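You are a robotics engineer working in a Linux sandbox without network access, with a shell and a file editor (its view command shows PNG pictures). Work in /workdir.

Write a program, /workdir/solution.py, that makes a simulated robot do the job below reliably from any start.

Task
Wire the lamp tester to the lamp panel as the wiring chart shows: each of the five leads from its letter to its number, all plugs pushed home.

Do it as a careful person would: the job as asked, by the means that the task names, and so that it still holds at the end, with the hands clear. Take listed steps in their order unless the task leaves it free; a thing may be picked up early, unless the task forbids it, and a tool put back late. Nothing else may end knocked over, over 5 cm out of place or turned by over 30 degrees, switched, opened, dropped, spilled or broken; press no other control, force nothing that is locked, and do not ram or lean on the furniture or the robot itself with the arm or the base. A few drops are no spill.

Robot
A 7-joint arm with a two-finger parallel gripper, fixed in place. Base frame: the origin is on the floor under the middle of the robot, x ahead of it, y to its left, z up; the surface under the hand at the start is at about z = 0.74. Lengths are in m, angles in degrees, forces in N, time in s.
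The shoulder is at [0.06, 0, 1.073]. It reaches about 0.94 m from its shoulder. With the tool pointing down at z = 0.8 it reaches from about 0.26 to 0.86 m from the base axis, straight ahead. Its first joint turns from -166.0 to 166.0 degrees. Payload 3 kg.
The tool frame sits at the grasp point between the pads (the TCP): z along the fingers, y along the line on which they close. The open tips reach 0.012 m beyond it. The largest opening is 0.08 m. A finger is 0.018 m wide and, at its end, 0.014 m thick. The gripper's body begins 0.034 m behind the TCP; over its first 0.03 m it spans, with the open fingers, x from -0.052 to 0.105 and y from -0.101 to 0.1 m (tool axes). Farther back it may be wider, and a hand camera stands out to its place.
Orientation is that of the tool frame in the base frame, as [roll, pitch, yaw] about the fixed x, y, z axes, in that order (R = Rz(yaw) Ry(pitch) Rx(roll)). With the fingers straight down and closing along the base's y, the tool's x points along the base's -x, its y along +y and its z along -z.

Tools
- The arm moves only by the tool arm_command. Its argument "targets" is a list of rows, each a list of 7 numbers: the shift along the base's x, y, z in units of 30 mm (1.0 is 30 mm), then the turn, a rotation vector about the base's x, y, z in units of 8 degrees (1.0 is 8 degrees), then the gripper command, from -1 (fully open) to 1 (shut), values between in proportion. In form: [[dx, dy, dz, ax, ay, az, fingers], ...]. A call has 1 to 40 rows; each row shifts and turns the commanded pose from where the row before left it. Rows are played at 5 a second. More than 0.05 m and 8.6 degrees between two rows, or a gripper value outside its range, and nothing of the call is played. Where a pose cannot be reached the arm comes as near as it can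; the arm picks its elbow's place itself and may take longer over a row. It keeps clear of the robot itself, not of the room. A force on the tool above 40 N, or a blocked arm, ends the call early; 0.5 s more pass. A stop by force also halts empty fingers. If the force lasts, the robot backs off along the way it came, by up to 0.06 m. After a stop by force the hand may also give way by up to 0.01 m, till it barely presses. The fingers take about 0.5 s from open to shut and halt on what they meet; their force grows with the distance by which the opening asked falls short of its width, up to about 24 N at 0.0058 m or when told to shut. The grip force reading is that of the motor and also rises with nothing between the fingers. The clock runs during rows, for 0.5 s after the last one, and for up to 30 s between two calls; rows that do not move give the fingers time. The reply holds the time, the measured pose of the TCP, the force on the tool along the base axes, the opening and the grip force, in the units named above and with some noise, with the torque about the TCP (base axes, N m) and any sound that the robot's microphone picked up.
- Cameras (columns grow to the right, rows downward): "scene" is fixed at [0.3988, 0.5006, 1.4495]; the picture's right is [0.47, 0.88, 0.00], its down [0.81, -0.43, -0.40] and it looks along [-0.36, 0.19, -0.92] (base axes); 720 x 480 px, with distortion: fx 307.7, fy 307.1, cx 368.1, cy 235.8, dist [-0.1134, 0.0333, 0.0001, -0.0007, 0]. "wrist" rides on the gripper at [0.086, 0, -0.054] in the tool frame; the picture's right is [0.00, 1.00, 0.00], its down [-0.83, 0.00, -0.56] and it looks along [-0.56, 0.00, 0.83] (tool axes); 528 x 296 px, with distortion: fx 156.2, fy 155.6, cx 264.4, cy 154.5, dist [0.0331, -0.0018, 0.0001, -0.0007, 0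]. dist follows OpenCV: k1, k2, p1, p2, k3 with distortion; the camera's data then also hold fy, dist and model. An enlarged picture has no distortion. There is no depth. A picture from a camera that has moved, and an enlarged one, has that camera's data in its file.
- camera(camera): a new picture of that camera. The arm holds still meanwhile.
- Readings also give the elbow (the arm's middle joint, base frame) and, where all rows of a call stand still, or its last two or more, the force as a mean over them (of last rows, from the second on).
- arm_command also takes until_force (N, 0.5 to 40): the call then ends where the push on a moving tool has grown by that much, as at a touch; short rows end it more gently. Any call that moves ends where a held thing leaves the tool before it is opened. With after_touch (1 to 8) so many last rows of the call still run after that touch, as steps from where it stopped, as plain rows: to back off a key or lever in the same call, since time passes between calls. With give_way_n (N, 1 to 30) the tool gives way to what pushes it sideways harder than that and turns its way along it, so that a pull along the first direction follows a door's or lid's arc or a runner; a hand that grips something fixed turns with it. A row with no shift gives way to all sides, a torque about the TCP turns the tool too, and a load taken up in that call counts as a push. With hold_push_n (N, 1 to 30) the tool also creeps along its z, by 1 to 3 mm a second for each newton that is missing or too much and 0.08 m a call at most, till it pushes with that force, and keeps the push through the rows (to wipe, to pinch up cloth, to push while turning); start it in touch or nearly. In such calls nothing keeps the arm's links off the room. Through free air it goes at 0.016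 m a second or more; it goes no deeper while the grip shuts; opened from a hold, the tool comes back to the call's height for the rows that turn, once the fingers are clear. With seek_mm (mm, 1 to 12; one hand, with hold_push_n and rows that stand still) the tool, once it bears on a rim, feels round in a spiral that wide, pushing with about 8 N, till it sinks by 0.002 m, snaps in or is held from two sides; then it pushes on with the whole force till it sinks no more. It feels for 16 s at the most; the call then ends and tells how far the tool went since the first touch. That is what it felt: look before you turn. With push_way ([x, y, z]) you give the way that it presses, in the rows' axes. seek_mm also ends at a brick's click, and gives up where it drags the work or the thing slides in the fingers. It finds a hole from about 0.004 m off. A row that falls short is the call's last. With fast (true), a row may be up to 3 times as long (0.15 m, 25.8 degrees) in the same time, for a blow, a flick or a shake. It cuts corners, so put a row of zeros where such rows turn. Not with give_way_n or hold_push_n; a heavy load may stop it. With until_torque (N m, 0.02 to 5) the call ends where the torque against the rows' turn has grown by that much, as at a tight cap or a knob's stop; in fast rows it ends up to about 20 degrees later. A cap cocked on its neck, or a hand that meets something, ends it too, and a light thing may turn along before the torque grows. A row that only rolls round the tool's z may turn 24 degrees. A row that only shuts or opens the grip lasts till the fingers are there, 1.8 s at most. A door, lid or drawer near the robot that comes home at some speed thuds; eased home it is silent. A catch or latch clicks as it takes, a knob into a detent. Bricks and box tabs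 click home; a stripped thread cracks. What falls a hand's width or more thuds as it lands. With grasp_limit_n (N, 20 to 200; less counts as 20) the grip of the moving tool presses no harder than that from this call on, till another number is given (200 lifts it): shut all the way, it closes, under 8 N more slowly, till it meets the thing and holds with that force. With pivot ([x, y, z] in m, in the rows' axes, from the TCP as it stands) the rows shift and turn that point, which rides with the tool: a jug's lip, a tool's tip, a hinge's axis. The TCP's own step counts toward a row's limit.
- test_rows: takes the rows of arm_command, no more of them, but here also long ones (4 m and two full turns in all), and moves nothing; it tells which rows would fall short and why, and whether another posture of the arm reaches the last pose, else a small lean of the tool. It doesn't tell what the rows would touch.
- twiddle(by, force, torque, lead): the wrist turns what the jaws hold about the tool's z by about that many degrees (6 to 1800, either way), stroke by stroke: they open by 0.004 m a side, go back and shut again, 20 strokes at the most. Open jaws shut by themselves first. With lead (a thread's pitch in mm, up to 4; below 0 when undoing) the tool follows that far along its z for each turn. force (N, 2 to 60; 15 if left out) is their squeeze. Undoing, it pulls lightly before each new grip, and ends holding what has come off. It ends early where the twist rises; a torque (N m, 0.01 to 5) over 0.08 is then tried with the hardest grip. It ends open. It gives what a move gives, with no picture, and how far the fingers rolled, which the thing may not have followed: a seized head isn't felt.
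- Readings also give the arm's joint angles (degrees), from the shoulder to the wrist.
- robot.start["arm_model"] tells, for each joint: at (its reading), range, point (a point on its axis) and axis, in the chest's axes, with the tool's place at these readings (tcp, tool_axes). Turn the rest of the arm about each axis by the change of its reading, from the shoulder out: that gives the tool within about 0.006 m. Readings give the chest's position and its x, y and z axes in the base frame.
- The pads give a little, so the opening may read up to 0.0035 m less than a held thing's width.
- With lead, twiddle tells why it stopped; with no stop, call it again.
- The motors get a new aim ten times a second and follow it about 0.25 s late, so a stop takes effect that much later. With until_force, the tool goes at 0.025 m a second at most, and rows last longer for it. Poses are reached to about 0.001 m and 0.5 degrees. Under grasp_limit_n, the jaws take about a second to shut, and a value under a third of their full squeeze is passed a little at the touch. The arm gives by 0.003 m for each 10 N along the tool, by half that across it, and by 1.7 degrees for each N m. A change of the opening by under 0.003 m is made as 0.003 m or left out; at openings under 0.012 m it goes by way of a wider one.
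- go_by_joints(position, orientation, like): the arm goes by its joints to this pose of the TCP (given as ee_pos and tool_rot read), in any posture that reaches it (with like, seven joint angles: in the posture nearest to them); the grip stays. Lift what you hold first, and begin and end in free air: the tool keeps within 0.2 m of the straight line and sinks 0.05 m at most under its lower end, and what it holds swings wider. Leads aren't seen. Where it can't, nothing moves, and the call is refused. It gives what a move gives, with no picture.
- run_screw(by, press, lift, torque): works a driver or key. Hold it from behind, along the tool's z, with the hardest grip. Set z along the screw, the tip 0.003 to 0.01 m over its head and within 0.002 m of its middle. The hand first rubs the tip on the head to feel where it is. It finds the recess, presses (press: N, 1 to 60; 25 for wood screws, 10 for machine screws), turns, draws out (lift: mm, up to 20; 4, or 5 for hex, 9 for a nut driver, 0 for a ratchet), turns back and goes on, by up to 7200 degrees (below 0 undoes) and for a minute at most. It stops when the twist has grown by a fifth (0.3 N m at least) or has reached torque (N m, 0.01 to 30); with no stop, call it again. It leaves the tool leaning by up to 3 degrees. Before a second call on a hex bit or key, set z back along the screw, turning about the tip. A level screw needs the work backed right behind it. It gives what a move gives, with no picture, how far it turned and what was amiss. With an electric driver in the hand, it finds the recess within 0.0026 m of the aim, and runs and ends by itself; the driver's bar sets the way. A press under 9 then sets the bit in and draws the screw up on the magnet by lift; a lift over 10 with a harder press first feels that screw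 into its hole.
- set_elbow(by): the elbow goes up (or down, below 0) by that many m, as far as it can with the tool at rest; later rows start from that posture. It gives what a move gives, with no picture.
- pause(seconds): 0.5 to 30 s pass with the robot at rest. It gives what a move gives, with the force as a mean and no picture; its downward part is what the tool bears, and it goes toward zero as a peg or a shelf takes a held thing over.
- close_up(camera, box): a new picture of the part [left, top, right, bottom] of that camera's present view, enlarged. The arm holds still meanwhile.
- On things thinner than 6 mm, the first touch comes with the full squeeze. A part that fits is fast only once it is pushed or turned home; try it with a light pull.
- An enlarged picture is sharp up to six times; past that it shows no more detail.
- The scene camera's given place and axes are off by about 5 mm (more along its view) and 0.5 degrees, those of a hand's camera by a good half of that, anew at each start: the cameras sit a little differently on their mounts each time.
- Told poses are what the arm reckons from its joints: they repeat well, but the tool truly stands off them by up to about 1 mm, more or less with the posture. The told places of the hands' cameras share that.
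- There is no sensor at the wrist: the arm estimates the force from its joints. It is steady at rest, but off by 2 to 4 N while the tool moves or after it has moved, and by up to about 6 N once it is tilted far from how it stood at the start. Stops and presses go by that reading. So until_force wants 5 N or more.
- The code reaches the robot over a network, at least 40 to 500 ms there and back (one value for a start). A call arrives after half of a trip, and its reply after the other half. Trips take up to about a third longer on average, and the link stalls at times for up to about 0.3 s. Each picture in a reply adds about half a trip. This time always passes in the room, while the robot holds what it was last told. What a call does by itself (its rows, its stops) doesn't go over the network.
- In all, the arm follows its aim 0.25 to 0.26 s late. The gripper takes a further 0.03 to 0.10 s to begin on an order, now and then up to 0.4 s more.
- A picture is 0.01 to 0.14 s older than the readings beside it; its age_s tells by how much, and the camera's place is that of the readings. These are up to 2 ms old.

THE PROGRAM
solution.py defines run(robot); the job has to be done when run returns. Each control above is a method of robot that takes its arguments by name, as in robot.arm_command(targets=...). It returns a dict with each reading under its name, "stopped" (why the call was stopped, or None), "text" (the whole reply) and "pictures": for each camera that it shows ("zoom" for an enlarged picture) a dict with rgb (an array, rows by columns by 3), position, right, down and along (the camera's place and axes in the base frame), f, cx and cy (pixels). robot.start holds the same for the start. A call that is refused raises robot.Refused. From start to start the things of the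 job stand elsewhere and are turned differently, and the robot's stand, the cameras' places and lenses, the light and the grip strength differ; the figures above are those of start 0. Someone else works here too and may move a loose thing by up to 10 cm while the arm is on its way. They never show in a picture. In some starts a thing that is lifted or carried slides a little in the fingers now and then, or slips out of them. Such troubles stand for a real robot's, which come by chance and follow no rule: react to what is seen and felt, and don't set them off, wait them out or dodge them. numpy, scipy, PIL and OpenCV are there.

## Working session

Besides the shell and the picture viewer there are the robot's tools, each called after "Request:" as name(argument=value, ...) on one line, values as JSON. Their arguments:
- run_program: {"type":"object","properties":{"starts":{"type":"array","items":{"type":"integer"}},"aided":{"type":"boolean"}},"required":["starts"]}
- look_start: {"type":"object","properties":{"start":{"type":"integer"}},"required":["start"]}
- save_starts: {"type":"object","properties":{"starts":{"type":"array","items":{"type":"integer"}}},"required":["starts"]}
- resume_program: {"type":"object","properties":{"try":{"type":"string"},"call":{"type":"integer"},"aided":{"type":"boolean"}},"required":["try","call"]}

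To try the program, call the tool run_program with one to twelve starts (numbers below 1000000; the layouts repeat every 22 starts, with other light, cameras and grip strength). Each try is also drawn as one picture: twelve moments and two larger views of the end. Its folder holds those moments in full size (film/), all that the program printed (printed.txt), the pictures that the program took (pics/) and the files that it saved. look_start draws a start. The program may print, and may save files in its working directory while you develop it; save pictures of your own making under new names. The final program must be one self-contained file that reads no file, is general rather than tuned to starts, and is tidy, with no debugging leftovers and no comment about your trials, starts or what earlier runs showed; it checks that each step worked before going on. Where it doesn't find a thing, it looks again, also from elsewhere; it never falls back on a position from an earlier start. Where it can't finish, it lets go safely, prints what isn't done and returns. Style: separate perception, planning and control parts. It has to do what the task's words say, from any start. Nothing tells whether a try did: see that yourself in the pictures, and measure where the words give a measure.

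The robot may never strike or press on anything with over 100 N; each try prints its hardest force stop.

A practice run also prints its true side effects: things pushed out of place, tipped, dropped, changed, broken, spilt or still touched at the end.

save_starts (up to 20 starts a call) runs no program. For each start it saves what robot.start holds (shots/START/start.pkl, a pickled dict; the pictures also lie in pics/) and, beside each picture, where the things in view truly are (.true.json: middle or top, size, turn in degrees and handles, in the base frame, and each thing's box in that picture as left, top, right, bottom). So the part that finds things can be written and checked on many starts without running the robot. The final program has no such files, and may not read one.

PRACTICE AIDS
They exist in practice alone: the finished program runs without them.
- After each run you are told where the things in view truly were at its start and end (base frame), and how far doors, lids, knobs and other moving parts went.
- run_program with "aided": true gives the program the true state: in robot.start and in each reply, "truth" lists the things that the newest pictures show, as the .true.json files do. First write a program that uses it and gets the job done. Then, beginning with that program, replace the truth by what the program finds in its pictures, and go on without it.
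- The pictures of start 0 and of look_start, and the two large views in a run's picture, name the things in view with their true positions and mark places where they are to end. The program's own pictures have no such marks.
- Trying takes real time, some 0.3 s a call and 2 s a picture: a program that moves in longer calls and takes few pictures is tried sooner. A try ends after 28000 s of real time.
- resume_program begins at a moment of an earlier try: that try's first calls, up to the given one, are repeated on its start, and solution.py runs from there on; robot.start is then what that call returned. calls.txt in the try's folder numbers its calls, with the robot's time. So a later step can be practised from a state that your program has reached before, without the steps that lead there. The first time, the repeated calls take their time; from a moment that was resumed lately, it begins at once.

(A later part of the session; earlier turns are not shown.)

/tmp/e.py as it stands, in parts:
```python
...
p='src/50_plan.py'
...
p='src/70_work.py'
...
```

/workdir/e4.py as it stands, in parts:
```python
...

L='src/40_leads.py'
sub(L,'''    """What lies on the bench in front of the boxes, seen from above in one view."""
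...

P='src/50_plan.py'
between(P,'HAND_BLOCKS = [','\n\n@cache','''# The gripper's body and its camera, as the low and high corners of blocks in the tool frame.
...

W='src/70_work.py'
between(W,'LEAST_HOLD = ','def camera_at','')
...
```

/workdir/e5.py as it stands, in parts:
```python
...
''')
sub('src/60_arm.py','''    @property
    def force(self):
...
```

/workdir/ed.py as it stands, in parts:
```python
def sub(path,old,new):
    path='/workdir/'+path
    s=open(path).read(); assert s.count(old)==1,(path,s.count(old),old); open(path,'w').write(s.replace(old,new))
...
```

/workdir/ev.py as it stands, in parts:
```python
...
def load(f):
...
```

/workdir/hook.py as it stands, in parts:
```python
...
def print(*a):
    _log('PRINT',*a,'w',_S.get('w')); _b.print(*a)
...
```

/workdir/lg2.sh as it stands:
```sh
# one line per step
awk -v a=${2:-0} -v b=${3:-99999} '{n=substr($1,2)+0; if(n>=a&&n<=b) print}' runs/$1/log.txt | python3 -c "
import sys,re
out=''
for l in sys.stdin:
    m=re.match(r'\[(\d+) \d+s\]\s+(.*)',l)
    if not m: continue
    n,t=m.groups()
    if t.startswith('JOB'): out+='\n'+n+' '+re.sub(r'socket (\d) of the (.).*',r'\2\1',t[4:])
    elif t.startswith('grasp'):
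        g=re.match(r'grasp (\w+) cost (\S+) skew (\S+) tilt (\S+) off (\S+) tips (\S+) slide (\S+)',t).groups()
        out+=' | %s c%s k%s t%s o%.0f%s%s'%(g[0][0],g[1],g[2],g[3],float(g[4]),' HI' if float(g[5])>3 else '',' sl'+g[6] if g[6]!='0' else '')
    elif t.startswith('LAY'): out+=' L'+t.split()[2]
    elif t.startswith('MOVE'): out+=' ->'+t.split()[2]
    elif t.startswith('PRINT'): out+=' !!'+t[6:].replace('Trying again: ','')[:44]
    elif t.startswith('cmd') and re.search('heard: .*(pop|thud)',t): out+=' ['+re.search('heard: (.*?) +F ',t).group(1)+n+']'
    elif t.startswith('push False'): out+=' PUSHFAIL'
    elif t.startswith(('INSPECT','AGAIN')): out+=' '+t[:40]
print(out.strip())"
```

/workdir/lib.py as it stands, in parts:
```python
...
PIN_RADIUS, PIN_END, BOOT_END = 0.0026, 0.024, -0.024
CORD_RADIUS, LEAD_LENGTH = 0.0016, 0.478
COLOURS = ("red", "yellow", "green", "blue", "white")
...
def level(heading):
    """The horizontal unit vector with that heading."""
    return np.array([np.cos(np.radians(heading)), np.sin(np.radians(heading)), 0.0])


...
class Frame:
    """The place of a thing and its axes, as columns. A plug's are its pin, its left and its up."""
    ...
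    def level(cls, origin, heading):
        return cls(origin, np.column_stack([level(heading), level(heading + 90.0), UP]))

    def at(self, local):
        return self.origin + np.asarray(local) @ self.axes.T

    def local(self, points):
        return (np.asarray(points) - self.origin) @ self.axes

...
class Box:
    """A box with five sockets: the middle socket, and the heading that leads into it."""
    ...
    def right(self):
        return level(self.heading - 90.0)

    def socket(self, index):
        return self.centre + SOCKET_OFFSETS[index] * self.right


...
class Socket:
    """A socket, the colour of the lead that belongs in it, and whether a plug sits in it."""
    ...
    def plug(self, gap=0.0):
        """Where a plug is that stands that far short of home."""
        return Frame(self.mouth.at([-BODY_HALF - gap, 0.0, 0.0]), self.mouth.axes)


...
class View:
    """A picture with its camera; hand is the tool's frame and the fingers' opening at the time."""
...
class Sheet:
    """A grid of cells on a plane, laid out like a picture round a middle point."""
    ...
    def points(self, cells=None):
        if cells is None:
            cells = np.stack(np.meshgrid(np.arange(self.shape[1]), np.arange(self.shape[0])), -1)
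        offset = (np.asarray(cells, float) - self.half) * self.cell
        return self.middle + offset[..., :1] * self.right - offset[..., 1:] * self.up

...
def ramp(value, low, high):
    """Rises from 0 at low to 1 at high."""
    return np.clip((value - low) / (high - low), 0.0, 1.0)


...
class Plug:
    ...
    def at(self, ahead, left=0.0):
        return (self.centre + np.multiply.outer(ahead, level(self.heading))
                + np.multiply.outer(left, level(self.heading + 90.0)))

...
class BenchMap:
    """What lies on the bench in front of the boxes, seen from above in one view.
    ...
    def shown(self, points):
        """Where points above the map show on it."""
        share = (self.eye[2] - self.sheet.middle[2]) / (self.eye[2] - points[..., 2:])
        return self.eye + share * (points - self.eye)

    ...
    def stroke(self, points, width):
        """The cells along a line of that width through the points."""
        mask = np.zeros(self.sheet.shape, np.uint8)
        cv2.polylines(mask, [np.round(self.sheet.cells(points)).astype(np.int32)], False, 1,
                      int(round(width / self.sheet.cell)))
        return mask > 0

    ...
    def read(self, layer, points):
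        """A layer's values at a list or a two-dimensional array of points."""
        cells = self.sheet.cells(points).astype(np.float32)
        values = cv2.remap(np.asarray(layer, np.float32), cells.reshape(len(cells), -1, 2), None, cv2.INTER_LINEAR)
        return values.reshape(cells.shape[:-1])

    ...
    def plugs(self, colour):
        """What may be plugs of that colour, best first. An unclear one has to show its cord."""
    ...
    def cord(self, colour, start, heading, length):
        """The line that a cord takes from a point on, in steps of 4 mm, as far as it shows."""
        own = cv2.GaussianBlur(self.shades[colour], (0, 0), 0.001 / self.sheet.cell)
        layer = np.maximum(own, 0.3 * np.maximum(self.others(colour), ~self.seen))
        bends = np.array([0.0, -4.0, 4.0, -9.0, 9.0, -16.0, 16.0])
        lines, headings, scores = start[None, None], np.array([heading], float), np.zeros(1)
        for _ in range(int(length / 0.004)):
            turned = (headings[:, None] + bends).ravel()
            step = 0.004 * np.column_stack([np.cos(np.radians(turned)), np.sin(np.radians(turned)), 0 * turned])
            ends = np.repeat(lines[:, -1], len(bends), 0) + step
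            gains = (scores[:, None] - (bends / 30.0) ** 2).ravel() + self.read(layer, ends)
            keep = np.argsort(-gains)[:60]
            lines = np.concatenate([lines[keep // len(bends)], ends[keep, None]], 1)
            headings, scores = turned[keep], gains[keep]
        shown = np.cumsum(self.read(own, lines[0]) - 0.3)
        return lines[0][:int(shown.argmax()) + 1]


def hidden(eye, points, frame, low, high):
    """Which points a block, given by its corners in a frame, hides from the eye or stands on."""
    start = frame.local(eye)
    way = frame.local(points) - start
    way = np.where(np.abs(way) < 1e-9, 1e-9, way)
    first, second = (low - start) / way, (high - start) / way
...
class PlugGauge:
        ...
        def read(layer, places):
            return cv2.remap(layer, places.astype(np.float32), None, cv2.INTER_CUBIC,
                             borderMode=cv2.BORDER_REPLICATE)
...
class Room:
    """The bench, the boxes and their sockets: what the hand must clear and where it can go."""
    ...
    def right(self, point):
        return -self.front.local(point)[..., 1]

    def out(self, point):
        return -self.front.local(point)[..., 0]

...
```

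View /workdir/v/a.png

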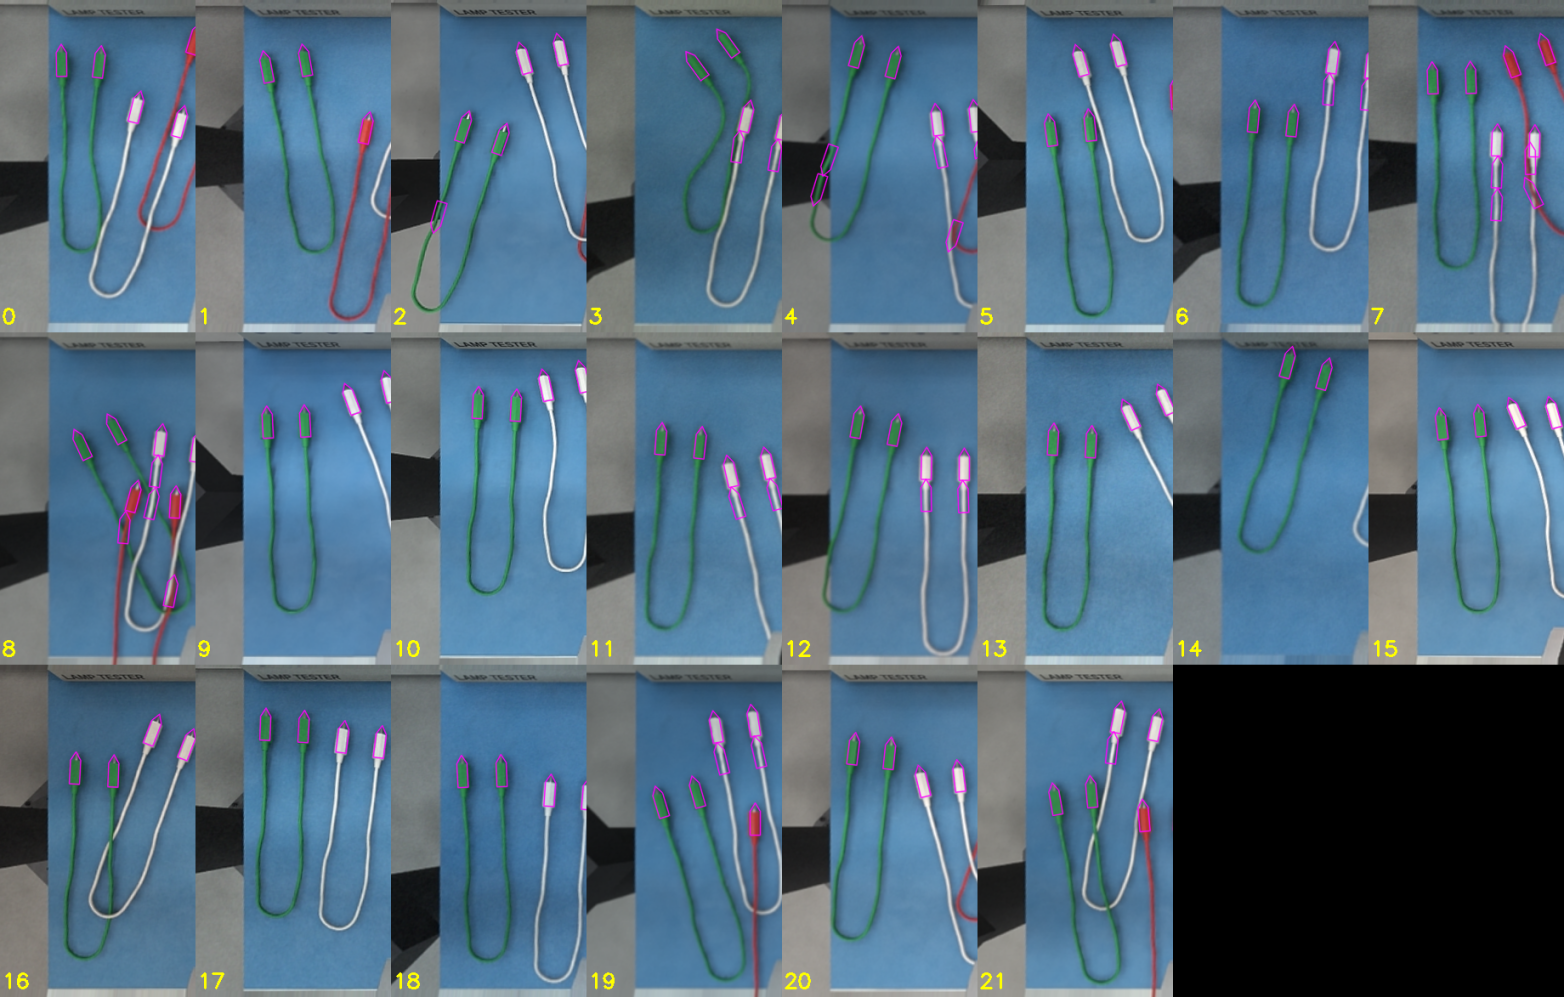

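```bash
cd /workdir && grep -c "LAY to" runs/02[6-9]*/log.txt runs/030*/log.txt | awk -F: '{s+=$2} END{print s" lays"}'; grep -H "pop\|AGAIN" runs/02[6-9]*/log.txt runs/030*/log.txt | cut -c1-200; echo; for r in 028_start68 026_start84 027_start84 028_start84 025_start84 030_start74 030_start82; do echo == $r; sh lg2.sh $r | grep '!!\|thud\|pop\|PUSHFAIL' | grep -v "^!!Look" | cut -c1-220; done; echo; for r in runs/02[6-9]* runs/030*; do echo $(basename $r) $(( ${r##*start} % 22 )) $(sh lg2.sh $(basename $r) | grep -n "green.* p4" | cut -c1-90 | head -2); done
```

```text
136 lays
runs/028_start68/log.txt:[129 256s]    cmd {} stop:  heard: pop  F [-0.9, 1.4, -2.1] w 0.011
runs/028_start68/log.txt:[305 648s]    cmd {} stop:  heard: pop  F [-0.2, 1.6, -1.0] w 0.011
runs/028_start74/log.txt:[131 231s]    cmd {} stop:  heard: pop  F [-0.3, -1.8, 0.8] w 0.011
runs/028_start74/log.txt:[340 640s]    cmd {} stop:  heard: pop  F [-1.0, -1.9, 0.8] w 0.011
runs/028_start82/log.txt:[72 122s]    cmd {} stop:  heard: pop  F [2.4, 1.8, -0.7] w 0.0112
runs/028_start82/log.txt:[305 579s]    cmd {} stop:  heard: pop  F [1.5, 1.2, -1.0] w 0.0112
runs/028_start84/log.txt:[194 361s]    cmd {} stop:  heard: pop  F [-0.4, -1.9, -0.3] w 0.0111
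runs/028_start84/log.txt:[342 658s]    cmd {} stop:  heard: pop  F [0.1, -1.9, 1.0] w 0.0111
runs/029_start66/log.txt:[122 214s]    cmd {} stop:  heard: pop  F [1.0, -0.6, -0.8] w 0.0111
runs/029_start76/log.txt:[346 595s]  AGAIN socket 3 of the tester 0.0021062175351877098 True
runs/029_start76/log.txt:[376 626s]  AGAIN socket 4 of the panel 0.0009557002902704777 True
runs/029_start76/log.txt:[404 657s]  AGAIN socket 4 of the tester 0.0009451537498612978 True
runs/030_start82/log.txt:[429 731s]  AGAIN socket 3 of the panel 0.0029731695183727344 True

== 028_start68
120 blue(302,14)h0s1.00PULL p5 | b c0.00 k0 t29 o-6 HI [pop129] L(123,260)
240 green(-49,148)h-20s0.89 p4 | b c0.00 k0 t29 o-6 L(43,260) !!what the fingers hold is not a green plug. w
300 green(264,14)h0s1.00PULL p4 | b c0.00 k0 t29 o-6 HI [pop305] L(43,260)
408 yellow(-84,273)h61s0.87 t2 | b c0.00 k0 t29 o-6 INSPECT True !!All five leads are plugged in as the chart s
== 026_start84
== 027_start84
191 blue(302,14)h-0s1.00PULL p5 | b c0.00 k0 t29 o-6 HI !!another cord lies on the blue plug. w 0.0111
207 blue(302,14)h-0s1.00PULL p5 | b c0.00 k0 t29 o-6 HI !!another cord lies on the blue plug. w 0.0111
222 blue(302,14)h-0s1.00PULL p5 | b c0.00 k0 t29 o-6 HI !!another cord lies on the blue plug. w 0.0111
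238 blue(302,14)h-0s1.00PULL p5 | b c0.00 k0 t29 o-6 HI !!another cord lies on the blue plug. w 0.0111
254 blue(302,14)h-0s1.00PULL p5 | b c0.00 k0 t29 o-6 HI !!another cord lies on the blue plug. w 0.0111
270 blue(302,14)h-0s1.00PULL p5 | b c0.00 k0 t29 o-6 HI !!another cord lies on the blue plug. w 0.0111
282 blue(302,14)h-0s1.00PULL p5 | b c0.00 k0 t29 o-6 HI !!another cord lies on the blue plug. w 0.0111
298 blue(302,14)h-0s1.00PULL p5 | b c0.00 k0 t29 o-6 HI !!another cord lies on the blue plug. w 0.0111
314 blue(302,14)h-0s1.00PULL p5 | b c0.00 k0 t29 o-6 HI !!another cord lies on the blue plug. w 0.0111
328 blue(302,14)h-0s1.00PULL p5 | b c0.00 k0 t29 o-6 HI !!another cord lies on the blue plug. w 0.0111
342 blue(302,14)h-0s1.00PULL p5 | b c0.00 k0 t29 o-6 HI !!another cord lies on the blue plug. w 0.0111
358 blue(302,14)h-0s1.00PULL p5 | b c0.00 k0 t29 o-6 HI !!another cord lies on the blue plug. w 0.0111
374 blue(302,14)h-0s1.00PULL p5 | b c0.00 k0 t29 o-6 HI !!another cord lies on the blue plug. w 0.0111
390 blue(302,14)h-0s1.00PULL p5 | b c0.00 k0 t29 o-6 HI !!another cord lies on the blue plug. w 0.0111 !!Not done: too many steps went wrong. Without
== 028_start84
188 blue(302,14)h-0s1.00PULL p5 | b c0.00 k0 t29 o-6 HI [pop194] L(133,260)
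333 green(264,14)h-0s1.00PULL p4 | b c0.00 k0 t29 o-6 HI [pop342] L(63,270)
363 green(68,294)h84s0.90 t3 | b c0.13 k0 t29 o-4 INSPECT True !!All five leads are plugged in as the chart s
== 025_start84
217 white(52,136)h-5s0.94 p3 | b c0.00 k0 t29 o-6 L(3,250) [pop, pop, thud, thud232] !!the white lead is not held properly. w 0.0 INSPECT False
256 white(102,170)h-60s0.96 p3 | b c0.37 k0 t29 o-6 HI !!the fingers met something above the white pl
274 white(102,171)h-63s0.95 p3 | b c0.53 k0 t38 o-6 sl10 L(3,250) !!what the fingers hold is not a white plug. w
351 white(69,179)h-78s0.83 p3 | b c0.34 k0 t29 o-6 sl24 L(-27,250) !!what the fingers hold is not a white plug. w
422 red(96,157)h-44s0.94 t1 | b c1.65 k24 t22 o-6 HI sl54 !!the red lead is not held properly. w 0.002 [pop436]
438 red(89,132)h-18s0.93 t1 | b c0.75 k-12 t22 o-11 HI !!another cord lies on the red plug. w 0.0109 INSPECT False
624 white(128,332)h87s0.90 t5 | b c0.03 k0 t29 o-6 PUSHFAIL !!no loose plug is in view. w 0.0111 !!no loose plug is in view. w 0.0111 !!no loose plug is in view. w 0.0111 !!no loose plug is in view. w 0.0111 !!no loose p
== 030_start74
138 green(-68,111)h70s0.90 p4 | b c0.00 k0 t29 o-6 L(83,260) [thud153]
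353 blue(103,272)h90s0.85 t4 | b c0.18 k0 t29 o-6 sl10 INSPECT True !!All five leads are plugged in as the chart s
== 030_start82
258 yellow(252,53)h-16s0.89 p1 | b c0.85 k0 t29 o-6 HI !!the fingers met something above the yellow p
373 green(61,265)h92s0.91 t3 | b c0.00 k0 t29 o-6 AGAIN socket 3 of the panel 0.0029731695 INSPECT False INSPECT True !!All five leads are plugged in as the chart s

026_start53 9
026_start82 16
026_start84 18
027_start74 8 3:92 green(-64,105)h66s0.91 p4 | b c0.00 k0 t29 o-6 L(83,270) 4:129 green(264,14)h0s1.00PULL p4 | b c0.00 k0 t29 o-6 HI !!another cord lies on the green
027_start82 16
027_start84 18
028_start68 2 8:240 green(-49,148)h-20s0.89 p4 | b c0.00 k0 t29 o-6 L(43,260) !!what the fingers hold is 9:267 green(38,209)h37s0.84 p4 | b c0.00 k0 t29 o-6 L(43,260)
028_start74 8 3:90 green(-65,104)h64s0.91 p4 | b c0.00 k0 t29 o-6 L(83,270) 4:125 green(264,14)h0s1.00PULL p4 | b c0.00 k0 t29 o-6 HI [pop131] L(133,270)
028_start82 16 9:261 green(-115,121)h73s0.93 p4 | b c0.00 k0 t29 o-6 L(43,260) 10:296 green(264,14)h0s1.00PULL p4 | b c0.00 k0 t29 o-6 HI [pop305] L(103,280)
028_start84 18 10:298 green(-94,110)h2s0.85 p4 | b c0.00 k0 t29 o-6 L(63,270) 11:333 green(264,14)h-0s1.00PULL p4 | b c0.00 k0 t29 o-6 HI [pop342] L(63,270)
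029_start66 0 22:351 green(-107,57)h6s0.75 p4 | b c0.33 k0 t22 o-11 L(43,270)
029_start70 4 7:204 green(-47,57)h-15s0.87 p4 | b c0.29 k0 t38 o-6 sl17 L(43,260) PUSHFAIL
029_start71 5 9:265 green(-91,137)h8s0.86 p4 | b c0.05 k0 t38 o-6 L(43,270) PUSHFAIL
029_start76 10 5:148 green(-31,70)h-4s0.89 p4 | b c0.00 k0 t29 o-6 L(23,260)
029_start77 11 9:266 green(-90,109)h-4s0.85 p4 | b c0.00 k0 t29 o-6 L(43,270)
029_start78 12 7:220 green(-89,90)h-10s0.85 p4 | b c0.00 k0 t29 o-6 L(43,260)
029_start79 13 9:268 green(-89,110)h-3s0.87 p4 | b c0.00 k0 t29 o-6 L(43,260)
029_start81 15 7:211 green(-91,92)h8s0.85 p4 | b c0.70 k0 t29 o-11 L(43,270)
029_start83 17 7:216 green(-50,57)h-2s0.89 p4 | b c0.85 k0 t29 o-6 sl17 L(43,260)
029_start85 19 7:207 green(-48,134)h17s0.89 p4 | b c0.00 k0 t29 o-6 L(43,260)
029_start87 21 9:270 green(-45,136)h0s0.81 p4 | b c0.06 k0 t29 o-11 L(43,270)
029_start89 1 7:218 green(-48,54)h10s0.86 p4 | b c0.62 k0 t29 o-6 sl10 L(43,260)
030_start53 9 10:319 green(-95,90)h3s0.84 p4 | b c0.12 k12 t29 o-8 L(43,270)
030_start66 0 10:326 green(-106,57)h5s0.80 p4 | b c0.35 k0 t29 o-11 L(43,270)
030_start68 2 9:281 green(-50,147)h-18s0.89 p4 | b c0.00 k0 t29 o-6 L(43,260) [thud, thud, thud293] !!th
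030_start70 4 8:261 green(-47,57)h-15s0.87 p4 | b c0.33 k0 t38 o-6 sl17 L(43,260) PUSHFAIL
030_start71 5 10:332 green(-91,137)h8s0.86 p4 | b c0.08 k12 t29 o-6 L(43,270)
030_start74 8 4:138 green(-68,111)h70s0.90 p4 | b c0.00 k0 t29 o-6 L(83,260) [thud153]
030_start82 16 11:338 green(-120,136)h102s0.92 p4 | b c0.00 k0 t29 o-6 L(43,270)
030_start84 18 10:325 green(-92,110)h2s0.83 p4 | b c0.00 k0 t29 o-6 L(43,270)awk: fatal: cannot open file `runs/026_start84/log.txt' for reading: No such file or directory
awk: fatal: cannot open file `runs/026_start53/log.txt' for reading: No such file or directory
awk: fatal: cannot open file `runs/026_start82/log.txt' for reading: No such file or directory
awk: fatal: cannot open file `runs/026_start84/log.txt' for reading: No such file or directory
```

```bash
cd /workdir && sh lg2.sh 030_start82 | cut -c1-150; python3 - <<'E'
import glob,cv2,numpy as np
rows=[]
for d in ('runs/030_start82','runs/029_start87'):
    s=sorted(glob.glob(d+'/s[0-9]*.png'))
    ims=[cv2.putText(cv2.imread(f)[:,:300].copy(),f[-7:-4],(2,380),0,0.7,(0,255,255),2) for f in s][:12]
    while len(ims)%6: ims.append(np.zeros_like(ims[0]))
    rows+=[np.hstack(ims[i:i+6]) for i in range(0,len(ims),6)]
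cv2.imwrite('v/a.png',cv2.resize(np.vstack(rows),None,fx=0.8,fy=0.8,interpolation=cv2.INTER_AREA))
E
```

```text
!!Looking again: forced. w None !!Looking again: forced. w None
76 blue(176,142)h-11s0.92 p5 | b c0.64 k0 t29 o-6 HI sl10 L(53,270)
110 blue(40,282)h68s0.83 t4 | b c0.00 k0 t29 o-6
137 red(98,81)h10s0.95 p2 | b c0.07 k0 t22 o-4 L(13,270)
169 red(-5,270)h70s0.90 t1 | b c0.00 k0 t29 o-6
197 white(2,60)h-21s0.91 p3 | b c0.00 k0 t29 o-6 L(3,270)
232 white(-20,275)h82s0.95 t5 | b c0.00 k0 t29 o-6
258 yellow(252,53)h-16s0.89 p1 | b c0.85 k0 t29 o-6 HI !!the fingers met something above the yellow p
273 yellow(252,53)h-16s0.89 p1 | b c0.83 k0 t22 o-4 L(-67,260)
308 yellow(-72,246)h74s0.90 t2 | b c0.00 k0 t29 o-6
338 green(-120,136)h102s0.92 p4 | b c0.00 k0 t29 o-6 L(43,270)
373 green(61,265)h92s0.91 t3 | b c0.00 k0 t29 o-6 AGAIN socket 3 of the panel 0.0029731695 INSPECT False INSPECT True !!All five leads are plugged in 
```

View /workdir/v/a.png

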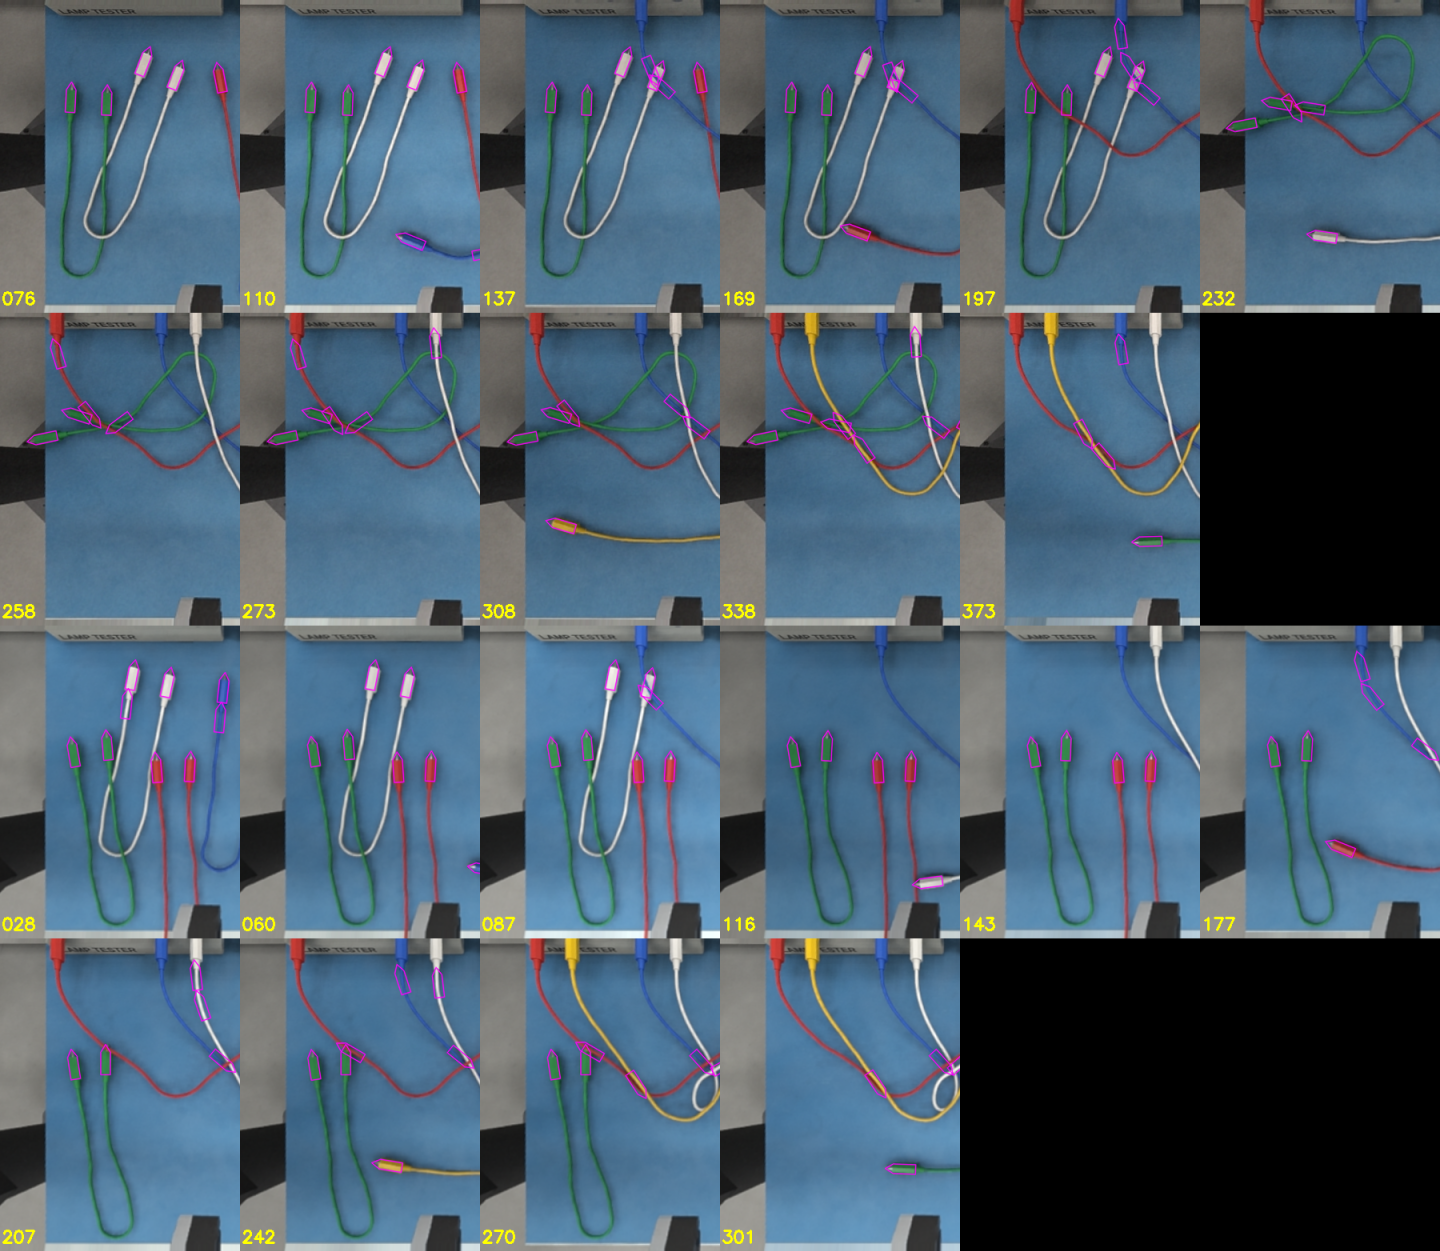

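```bash
cd /workdir && cat > t29.py <<'E'
import pickle,glob,sys,numpy as np
from lib import *
for f in sorted(sum([glob.glob(f'runs/{p}*/D.pkl') for p in sys.argv[1:]],[]),key=lambda f:(int(f.split('start')[1].split('/')[0])%22,f)):
    D=pickle.load(open(f,'rb'))
    if 'boxes' not in D: continue
    c=(D['boxes'][0][0]+D['boxes'][1][0])/2; F=Frame.level(c,135)
    rd=lambda p:np.array([-F.local(p)[1]*1000+113,-F.local(p)[0]*1000,(p[2]-.74)*1000])
    first={}; out=[]; done=set()
    for m in D['maps']:
        if not m[-1] or m[3][4]<0.001: continue
        for k,col in enumerate(COLOURS):
            P=[rd(np.array(t['centre'])) for t in m[-1] if t['name']==col+' plug']
            if m[4][2*k] or m[4][2*k+1]: done.add(col)
            if col in done or len(P)<2: continue
            if col in first:
                d=min(max(np.linalg.norm(P[0]-first[col][0]),np.linalg.norm(P[1]-first[col][1])),max(np.linalg.norm(P[1]-first[col][0]),np.linalg.norm(P[0]-first[col][1])))
                if d>25: out.append(f"@{m[0]} {col} {[tuple(int(x) for x in p[:2]) for p in first[col]]}->{[tuple(int(x) for x in p) for p in P]}")
            first[col]=P
    s=int(f.split('start')[1].split('/')[0])
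    print(s%22,f.split('/')[1],*out,sep='\n     ' if out else ' ')
E
python3 t29.py 025 028 029 030
```

```text
0
     029_start66
     @61 white [(-15, 112), (35, 128)]->[(-16, 111, 6), (33, 67, 6)]
0
     030_start66
     @109 white [(-15, 112), (36, 128)]->[(-15, 111, 6), (37, 65, 6)]
1
     025_start67
     @125 red [(25, 136), (68, 145)]->[(25, 136, 6), (97, 109, 6)]
     @296 yellow [(291, 62), (330, 83)]->[(237, 165, 6), (284, 180, 6)]
1
     029_start89
     @124 red [(24, 135), (67, 144)]->[(24, 135, 6), (95, 77, 6)]
     @294 yellow [(290, 62), (330, 79)]->[(241, 159, 6), (291, 170, 6)]
2
     025_start68
     @62 white [(-17, 56), (23, 47)]->[(-14, 55, 6), (78, 126, 6)]
2
     028_start68
     @267 green [(-89, 134), (-47, 148)]->[(40, 208, 6), (-66, 185, 6)]
     @373 yellow [(315, 56), (351, 40)]->[(291, 160, 6), (339, 145, 6)]
2
     030_start68
     @110 white [(-18, 55), (23, 46)]->[(-13, 45, 6), (88, 43, 6)]
     @221 white [(-13, 45), (88, 43)]->[(81, 97, 6), (174, 210, 6)]
     @299 green [(-89, 134), (-47, 147)]->[(-223, 34, -734), (-294, 21, -734)]
3 025_start69
4 029_start70
4 030_start70
5 029_start71
5 030_start71
6
     025_start72
     @234 blue [(184, 40), (225, 55)]->[(213, 179, 6), (254, 166, 6)]
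7 025_start73
8 025_start74
8
     028_start74
     @60 red [(-17, 177), (31, 184)]->[(4, 117, 11), (33, 183, 6)]
     @60 green [(-75, 118), (-36, 99)]->[(-58, 106, 7), (-14, 81, 8)]
     @125 red [(4, 117), (33, 183)]->[(33, 74, 6), (33, 183, 6)]
8
     030_start74
     @108 red [(-18, 177), (31, 184)]->[(6, 120, 10), (33, 184, 6)]
     @173 red [(6, 120), (33, 184)]->[(30, 89, 6), (49, 205, 6)]
9
     025_start53
     @63 red [(87, 133), (136, 136)]->[(87, 133, 6), (167, 119, 6)]
9
     025_start75
     @63 red [(87, 133), (136, 135)]->[(87, 133, 6), (167, 119, 6)]
9
     030_start53
     @111 red [(87, 133), (136, 135)]->[(87, 133, 6), (147, 51, 6)]
10 029_start76
11 029_start77
12 029_start78
13
     029_start79
     @63 white [(5, 83), (45, 65)]->[(90, 73, 8), (67, 47, 8)]
     @181 blue [(176, 110), (220, 96)]->[(172, 110, 6), (260, 49, 6)]
14
     025_start80
     @61 red [(96, 140), (139, 141)]->[(117, 116, 6), (139, 141, 6)]
15
     029_start81
     @60 blue [(185, 154), (228, 162)]->[(134, 120, 6), (228, 162, 6)]
16
     025_start82
     @192 green [(-83, 108), (-39, 112)]->[(-108, 124, 6), (-50, 123, 6)]
     @253 yellow [(205, 62), (250, 57)]->[(220, 211, 6), (254, 134, 6)]
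16
     028_start82
     @213 green [(-84, 108), (-40, 112)]->[(-107, 123, 6), (-46, 101, 6)]
     @261 yellow [(211, 66), (249, 58)]->[(227, 210, 6), (251, 145, 6)]
16
     030_start82
     @232 green [(-83, 108), (-39, 112)]->[(-110, 135, 7), (-68, 110, 6)]
17 029_start83
18
     025_start84
     @127 blue [(189, 141), (232, 131)]->[(189, 141, 6), (209, 117, 6)]
     @256 white [(9, 134), (53, 136)]->[(-6, 130, 6), (102, 170, 12)]
     @308 white [(-6, 130), (101, 170)]->[(33, 227, 10), (70, 182, 11)]
     @380 white [(33, 227), (71, 181)]->[(60, 220, 9), (88, 323, 6)]
     @422 white [(60, 220), (88, 323)]->[(71, 100, 6), (88, 310, 6)]
     @580 white [(70, 100), (88, 310)]->[(151, 204, 6), (96, 314, 6)]
18
     028_start84
     @126 blue [(189, 141), (232, 131)]->[(188, 141, 6), (200, 90, 6)]
18
     030_start84
     @173 blue [(189, 141), (232, 131)]->[(188, 141, 6), (200, 86, 6)]
19
     029_start85
     @121 red [(21, 168), (66, 167)]->[(26, 85, 6), (66, 167, 6)]
20 025_start86
21 029_start87
```

```bash
cd /workdir && cp -r src src_030 && cat > e6.py <<'E'
from ed import *
L='src/40_leads.py'; P='src/50_plan.py'; W='src/70_work.py'; A='src/60_arm.py'
sub(L,'''        shown = np.cumsum(self.read(own, lines[0]) - 0.3)
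        return lines[0][:int(shown.argmax()) + 1]
''','''        shown = np.cumsum(self.read(own, lines[0]) - 0.3)
        return lines[0][:int(shown.argmax()) + 1]

    def lies_on(self, colour, plugs):
        """From 0 to 1, how clearly the lead of that colour lies across the cord of those plugs."""
        lines = [self.cord(plug.colour, plug.at(BOOT_END), plug.heading + 180.0, LEAD_LENGTH / 2) for plug in plugs]
        spines = np.any([self.stroke(line, self.sheet.cell) for line in lines], axis=0)
        return float(ramp((self.shades[colour] - self.shades[plugs[0].colour])[spines].max(initial=0.0), 0.3, 0.7))
''')
E
python3 e6.py && sh mk.sh && cat > t30.py <<'E'
import pickle,glob,sys,numpy as np
from lib import *
def load(f,i=0):
    D=pickle.load(open(f,'rb'))
    boxes=[Box(*b) for b in D['boxes']]
    chart={'red': (0, 1), 'yellow': (1, 0), 'green': (2, 3), 'blue': (3, 4), 'white': (4, 2)}
    sockets=[Socket(f"socket {index + 1} of the {name}", Frame.level(box.socket(index), box.heading), colour) for colour, indices in chart.items() for name, box, index in zip(("tester", "panel"), boxes, indices)]
    room=Room(boxes,sockets,np.array([.06,0,1.073]))
    m=[m for m in D['maps'] if m[3][4]>=0.001][i]
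    for s,k in zip(sockets,m[4]): s.filled=k
    v=View(m[1],D['mount'],(Frame(*m[2][:2]),m[2][2]))
    mid,r,u,half,cell=m[3]
    return room,BenchMap(v,Sheet(mid,r,u,2*half[0]*cell,2*half[1]*cell,cell),room)
def files(*ps): return sorted(sum([glob.glob(f'runs/{p}*/D.pkl') for p in ps],[]),key=lambda f:(int(f.split('start')[1].split('/')[0])%22,f))
if __name__=='__main__':
  for f in files(*sys.argv[1:]):
    room,b=load(f)
    P={c:b.plugs(c)[:2] for c in COLOURS}
    o=[f"{a[0]}/{c[0]}:{b.lies_on(a,P[c]):.1f}" for a in COLOURS for c in COLOURS if a!=c and P[c] and b.lies_on(a,P[c])>0]
    e=room.right(b.points[b.top]).min()
    print(int(f.split('start')[1].split('/')[0])%22,f.split('/')[1],'edge %.0f'%(e*1000+113),'green plug off edge %.0f'%(min(room.right(p.centre)-e for p in P['green'])*1000),*o)
E
python3 t30.py 025 028 029 030
```

```text
0 029_start66 edge -121 green plug off edge 16 w/r:1.0
0 030_start66 edge -121 green plug off edge 16 w/r:1.0
1 025_start67 edge -120 green plug off edge 27 r/w:1.0
1 029_start89 edge -121 green plug off edge 28 r/w:1.0
2 025_start68 edge -118 green plug off edge 27 r/w:1.0 w/r:1.0
2 028_start68 edge -118 green plug off edge 25 r/w:1.0 w/r:1.0
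2 030_start68 edge -118 green plug off edge 25 r/w:1.0 w/r:1.0
3 025_start69 edge -121 green plug off edge 75 w/g:1.0
4 029_start70 edge -121 green plug off edge 31 w/r:1.0
4 030_start70 edge -121 green plug off edge 31 w/r:1.0
5 029_start71 edge -120 green plug off edge 29
5 030_start71 edge -120 green plug off edge 29
6 025_start72 edge -122 green plug off edge 39
7 025_start73 edge -121 green plug off edge 19 r/w:1.0
8 025_start74 edge -120 green plug off edge 40 r/g:1.0 y/g:1.0 y/w:0.4 w/r:1.0 w/g:1.0
8 028_start74 edge -121 green plug off edge 41 r/g:1.0 y/g:0.6 y/w:0.2 w/r:1.0 w/g:1.0
8 030_start74 edge -120 green plug off edge 40 r/g:1.0 y/g:0.8 y/w:0.3 w/r:1.0 w/g:1.0
9 025_start53 edge -121 green plug off edge 27 r/w:1.0 w/b:1.0
9 025_start75 edge -120 green plug off edge 29 r/w:1.0 w/b:1.0
9 030_start53 edge -121 green plug off edge 28 r/b:1.0 r/w:1.0 w/b:1.0
10 029_start76 edge -119 green plug off edge 44 y/b:1.0
11 029_start77 edge -121 green plug off edge 31 y/b:1.0
12 029_start78 edge -121 green plug off edge 32 b/y:1.0 w/y:1.0
13 029_start79 edge -120 green plug off edge 31 r/w:1.0 y/b:1.0 b/y:1.0 w/r:1.0 w/y:1.0
14 025_start80 edge -121 green plug off edge 78 r/w:1.0
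15 029_start81 edge -120 green plug off edge 29 r/b:1.0 b/r:1.0
16 025_start82 edge -121 green plug off edge 32 y/b:1.0 g/w:1.0 b/r:1.0 w/g:1.0
16 028_start82 edge -121 green plug off edge 32 y/b:1.0 g/w:1.0 b/r:1.0 w/g:1.0
16 030_start82 edge -121 green plug off edge 32 g/w:1.0 b/r:1.0 w/g:1.0
17 029_start83 edge -120 green plug off edge 25 r/b:0.8 b/r:1.0
18 025_start84 edge -121 green plug off edge 27 b/y:1.0 w/y:1.0
18 028_start84 edge -121 green plug off edge 29 b/y:1.0
18 030_start84 edge -120 green plug off edge 27
19 029_start85 edge -121 green plug off edge 31 r/w:1.0
20 025_start86 edge -121 green plug off edge 27 w/r:1.0
21 029_start87 edge -120 green plug off edge 35 r/w:0.3 g/w:1.0
```

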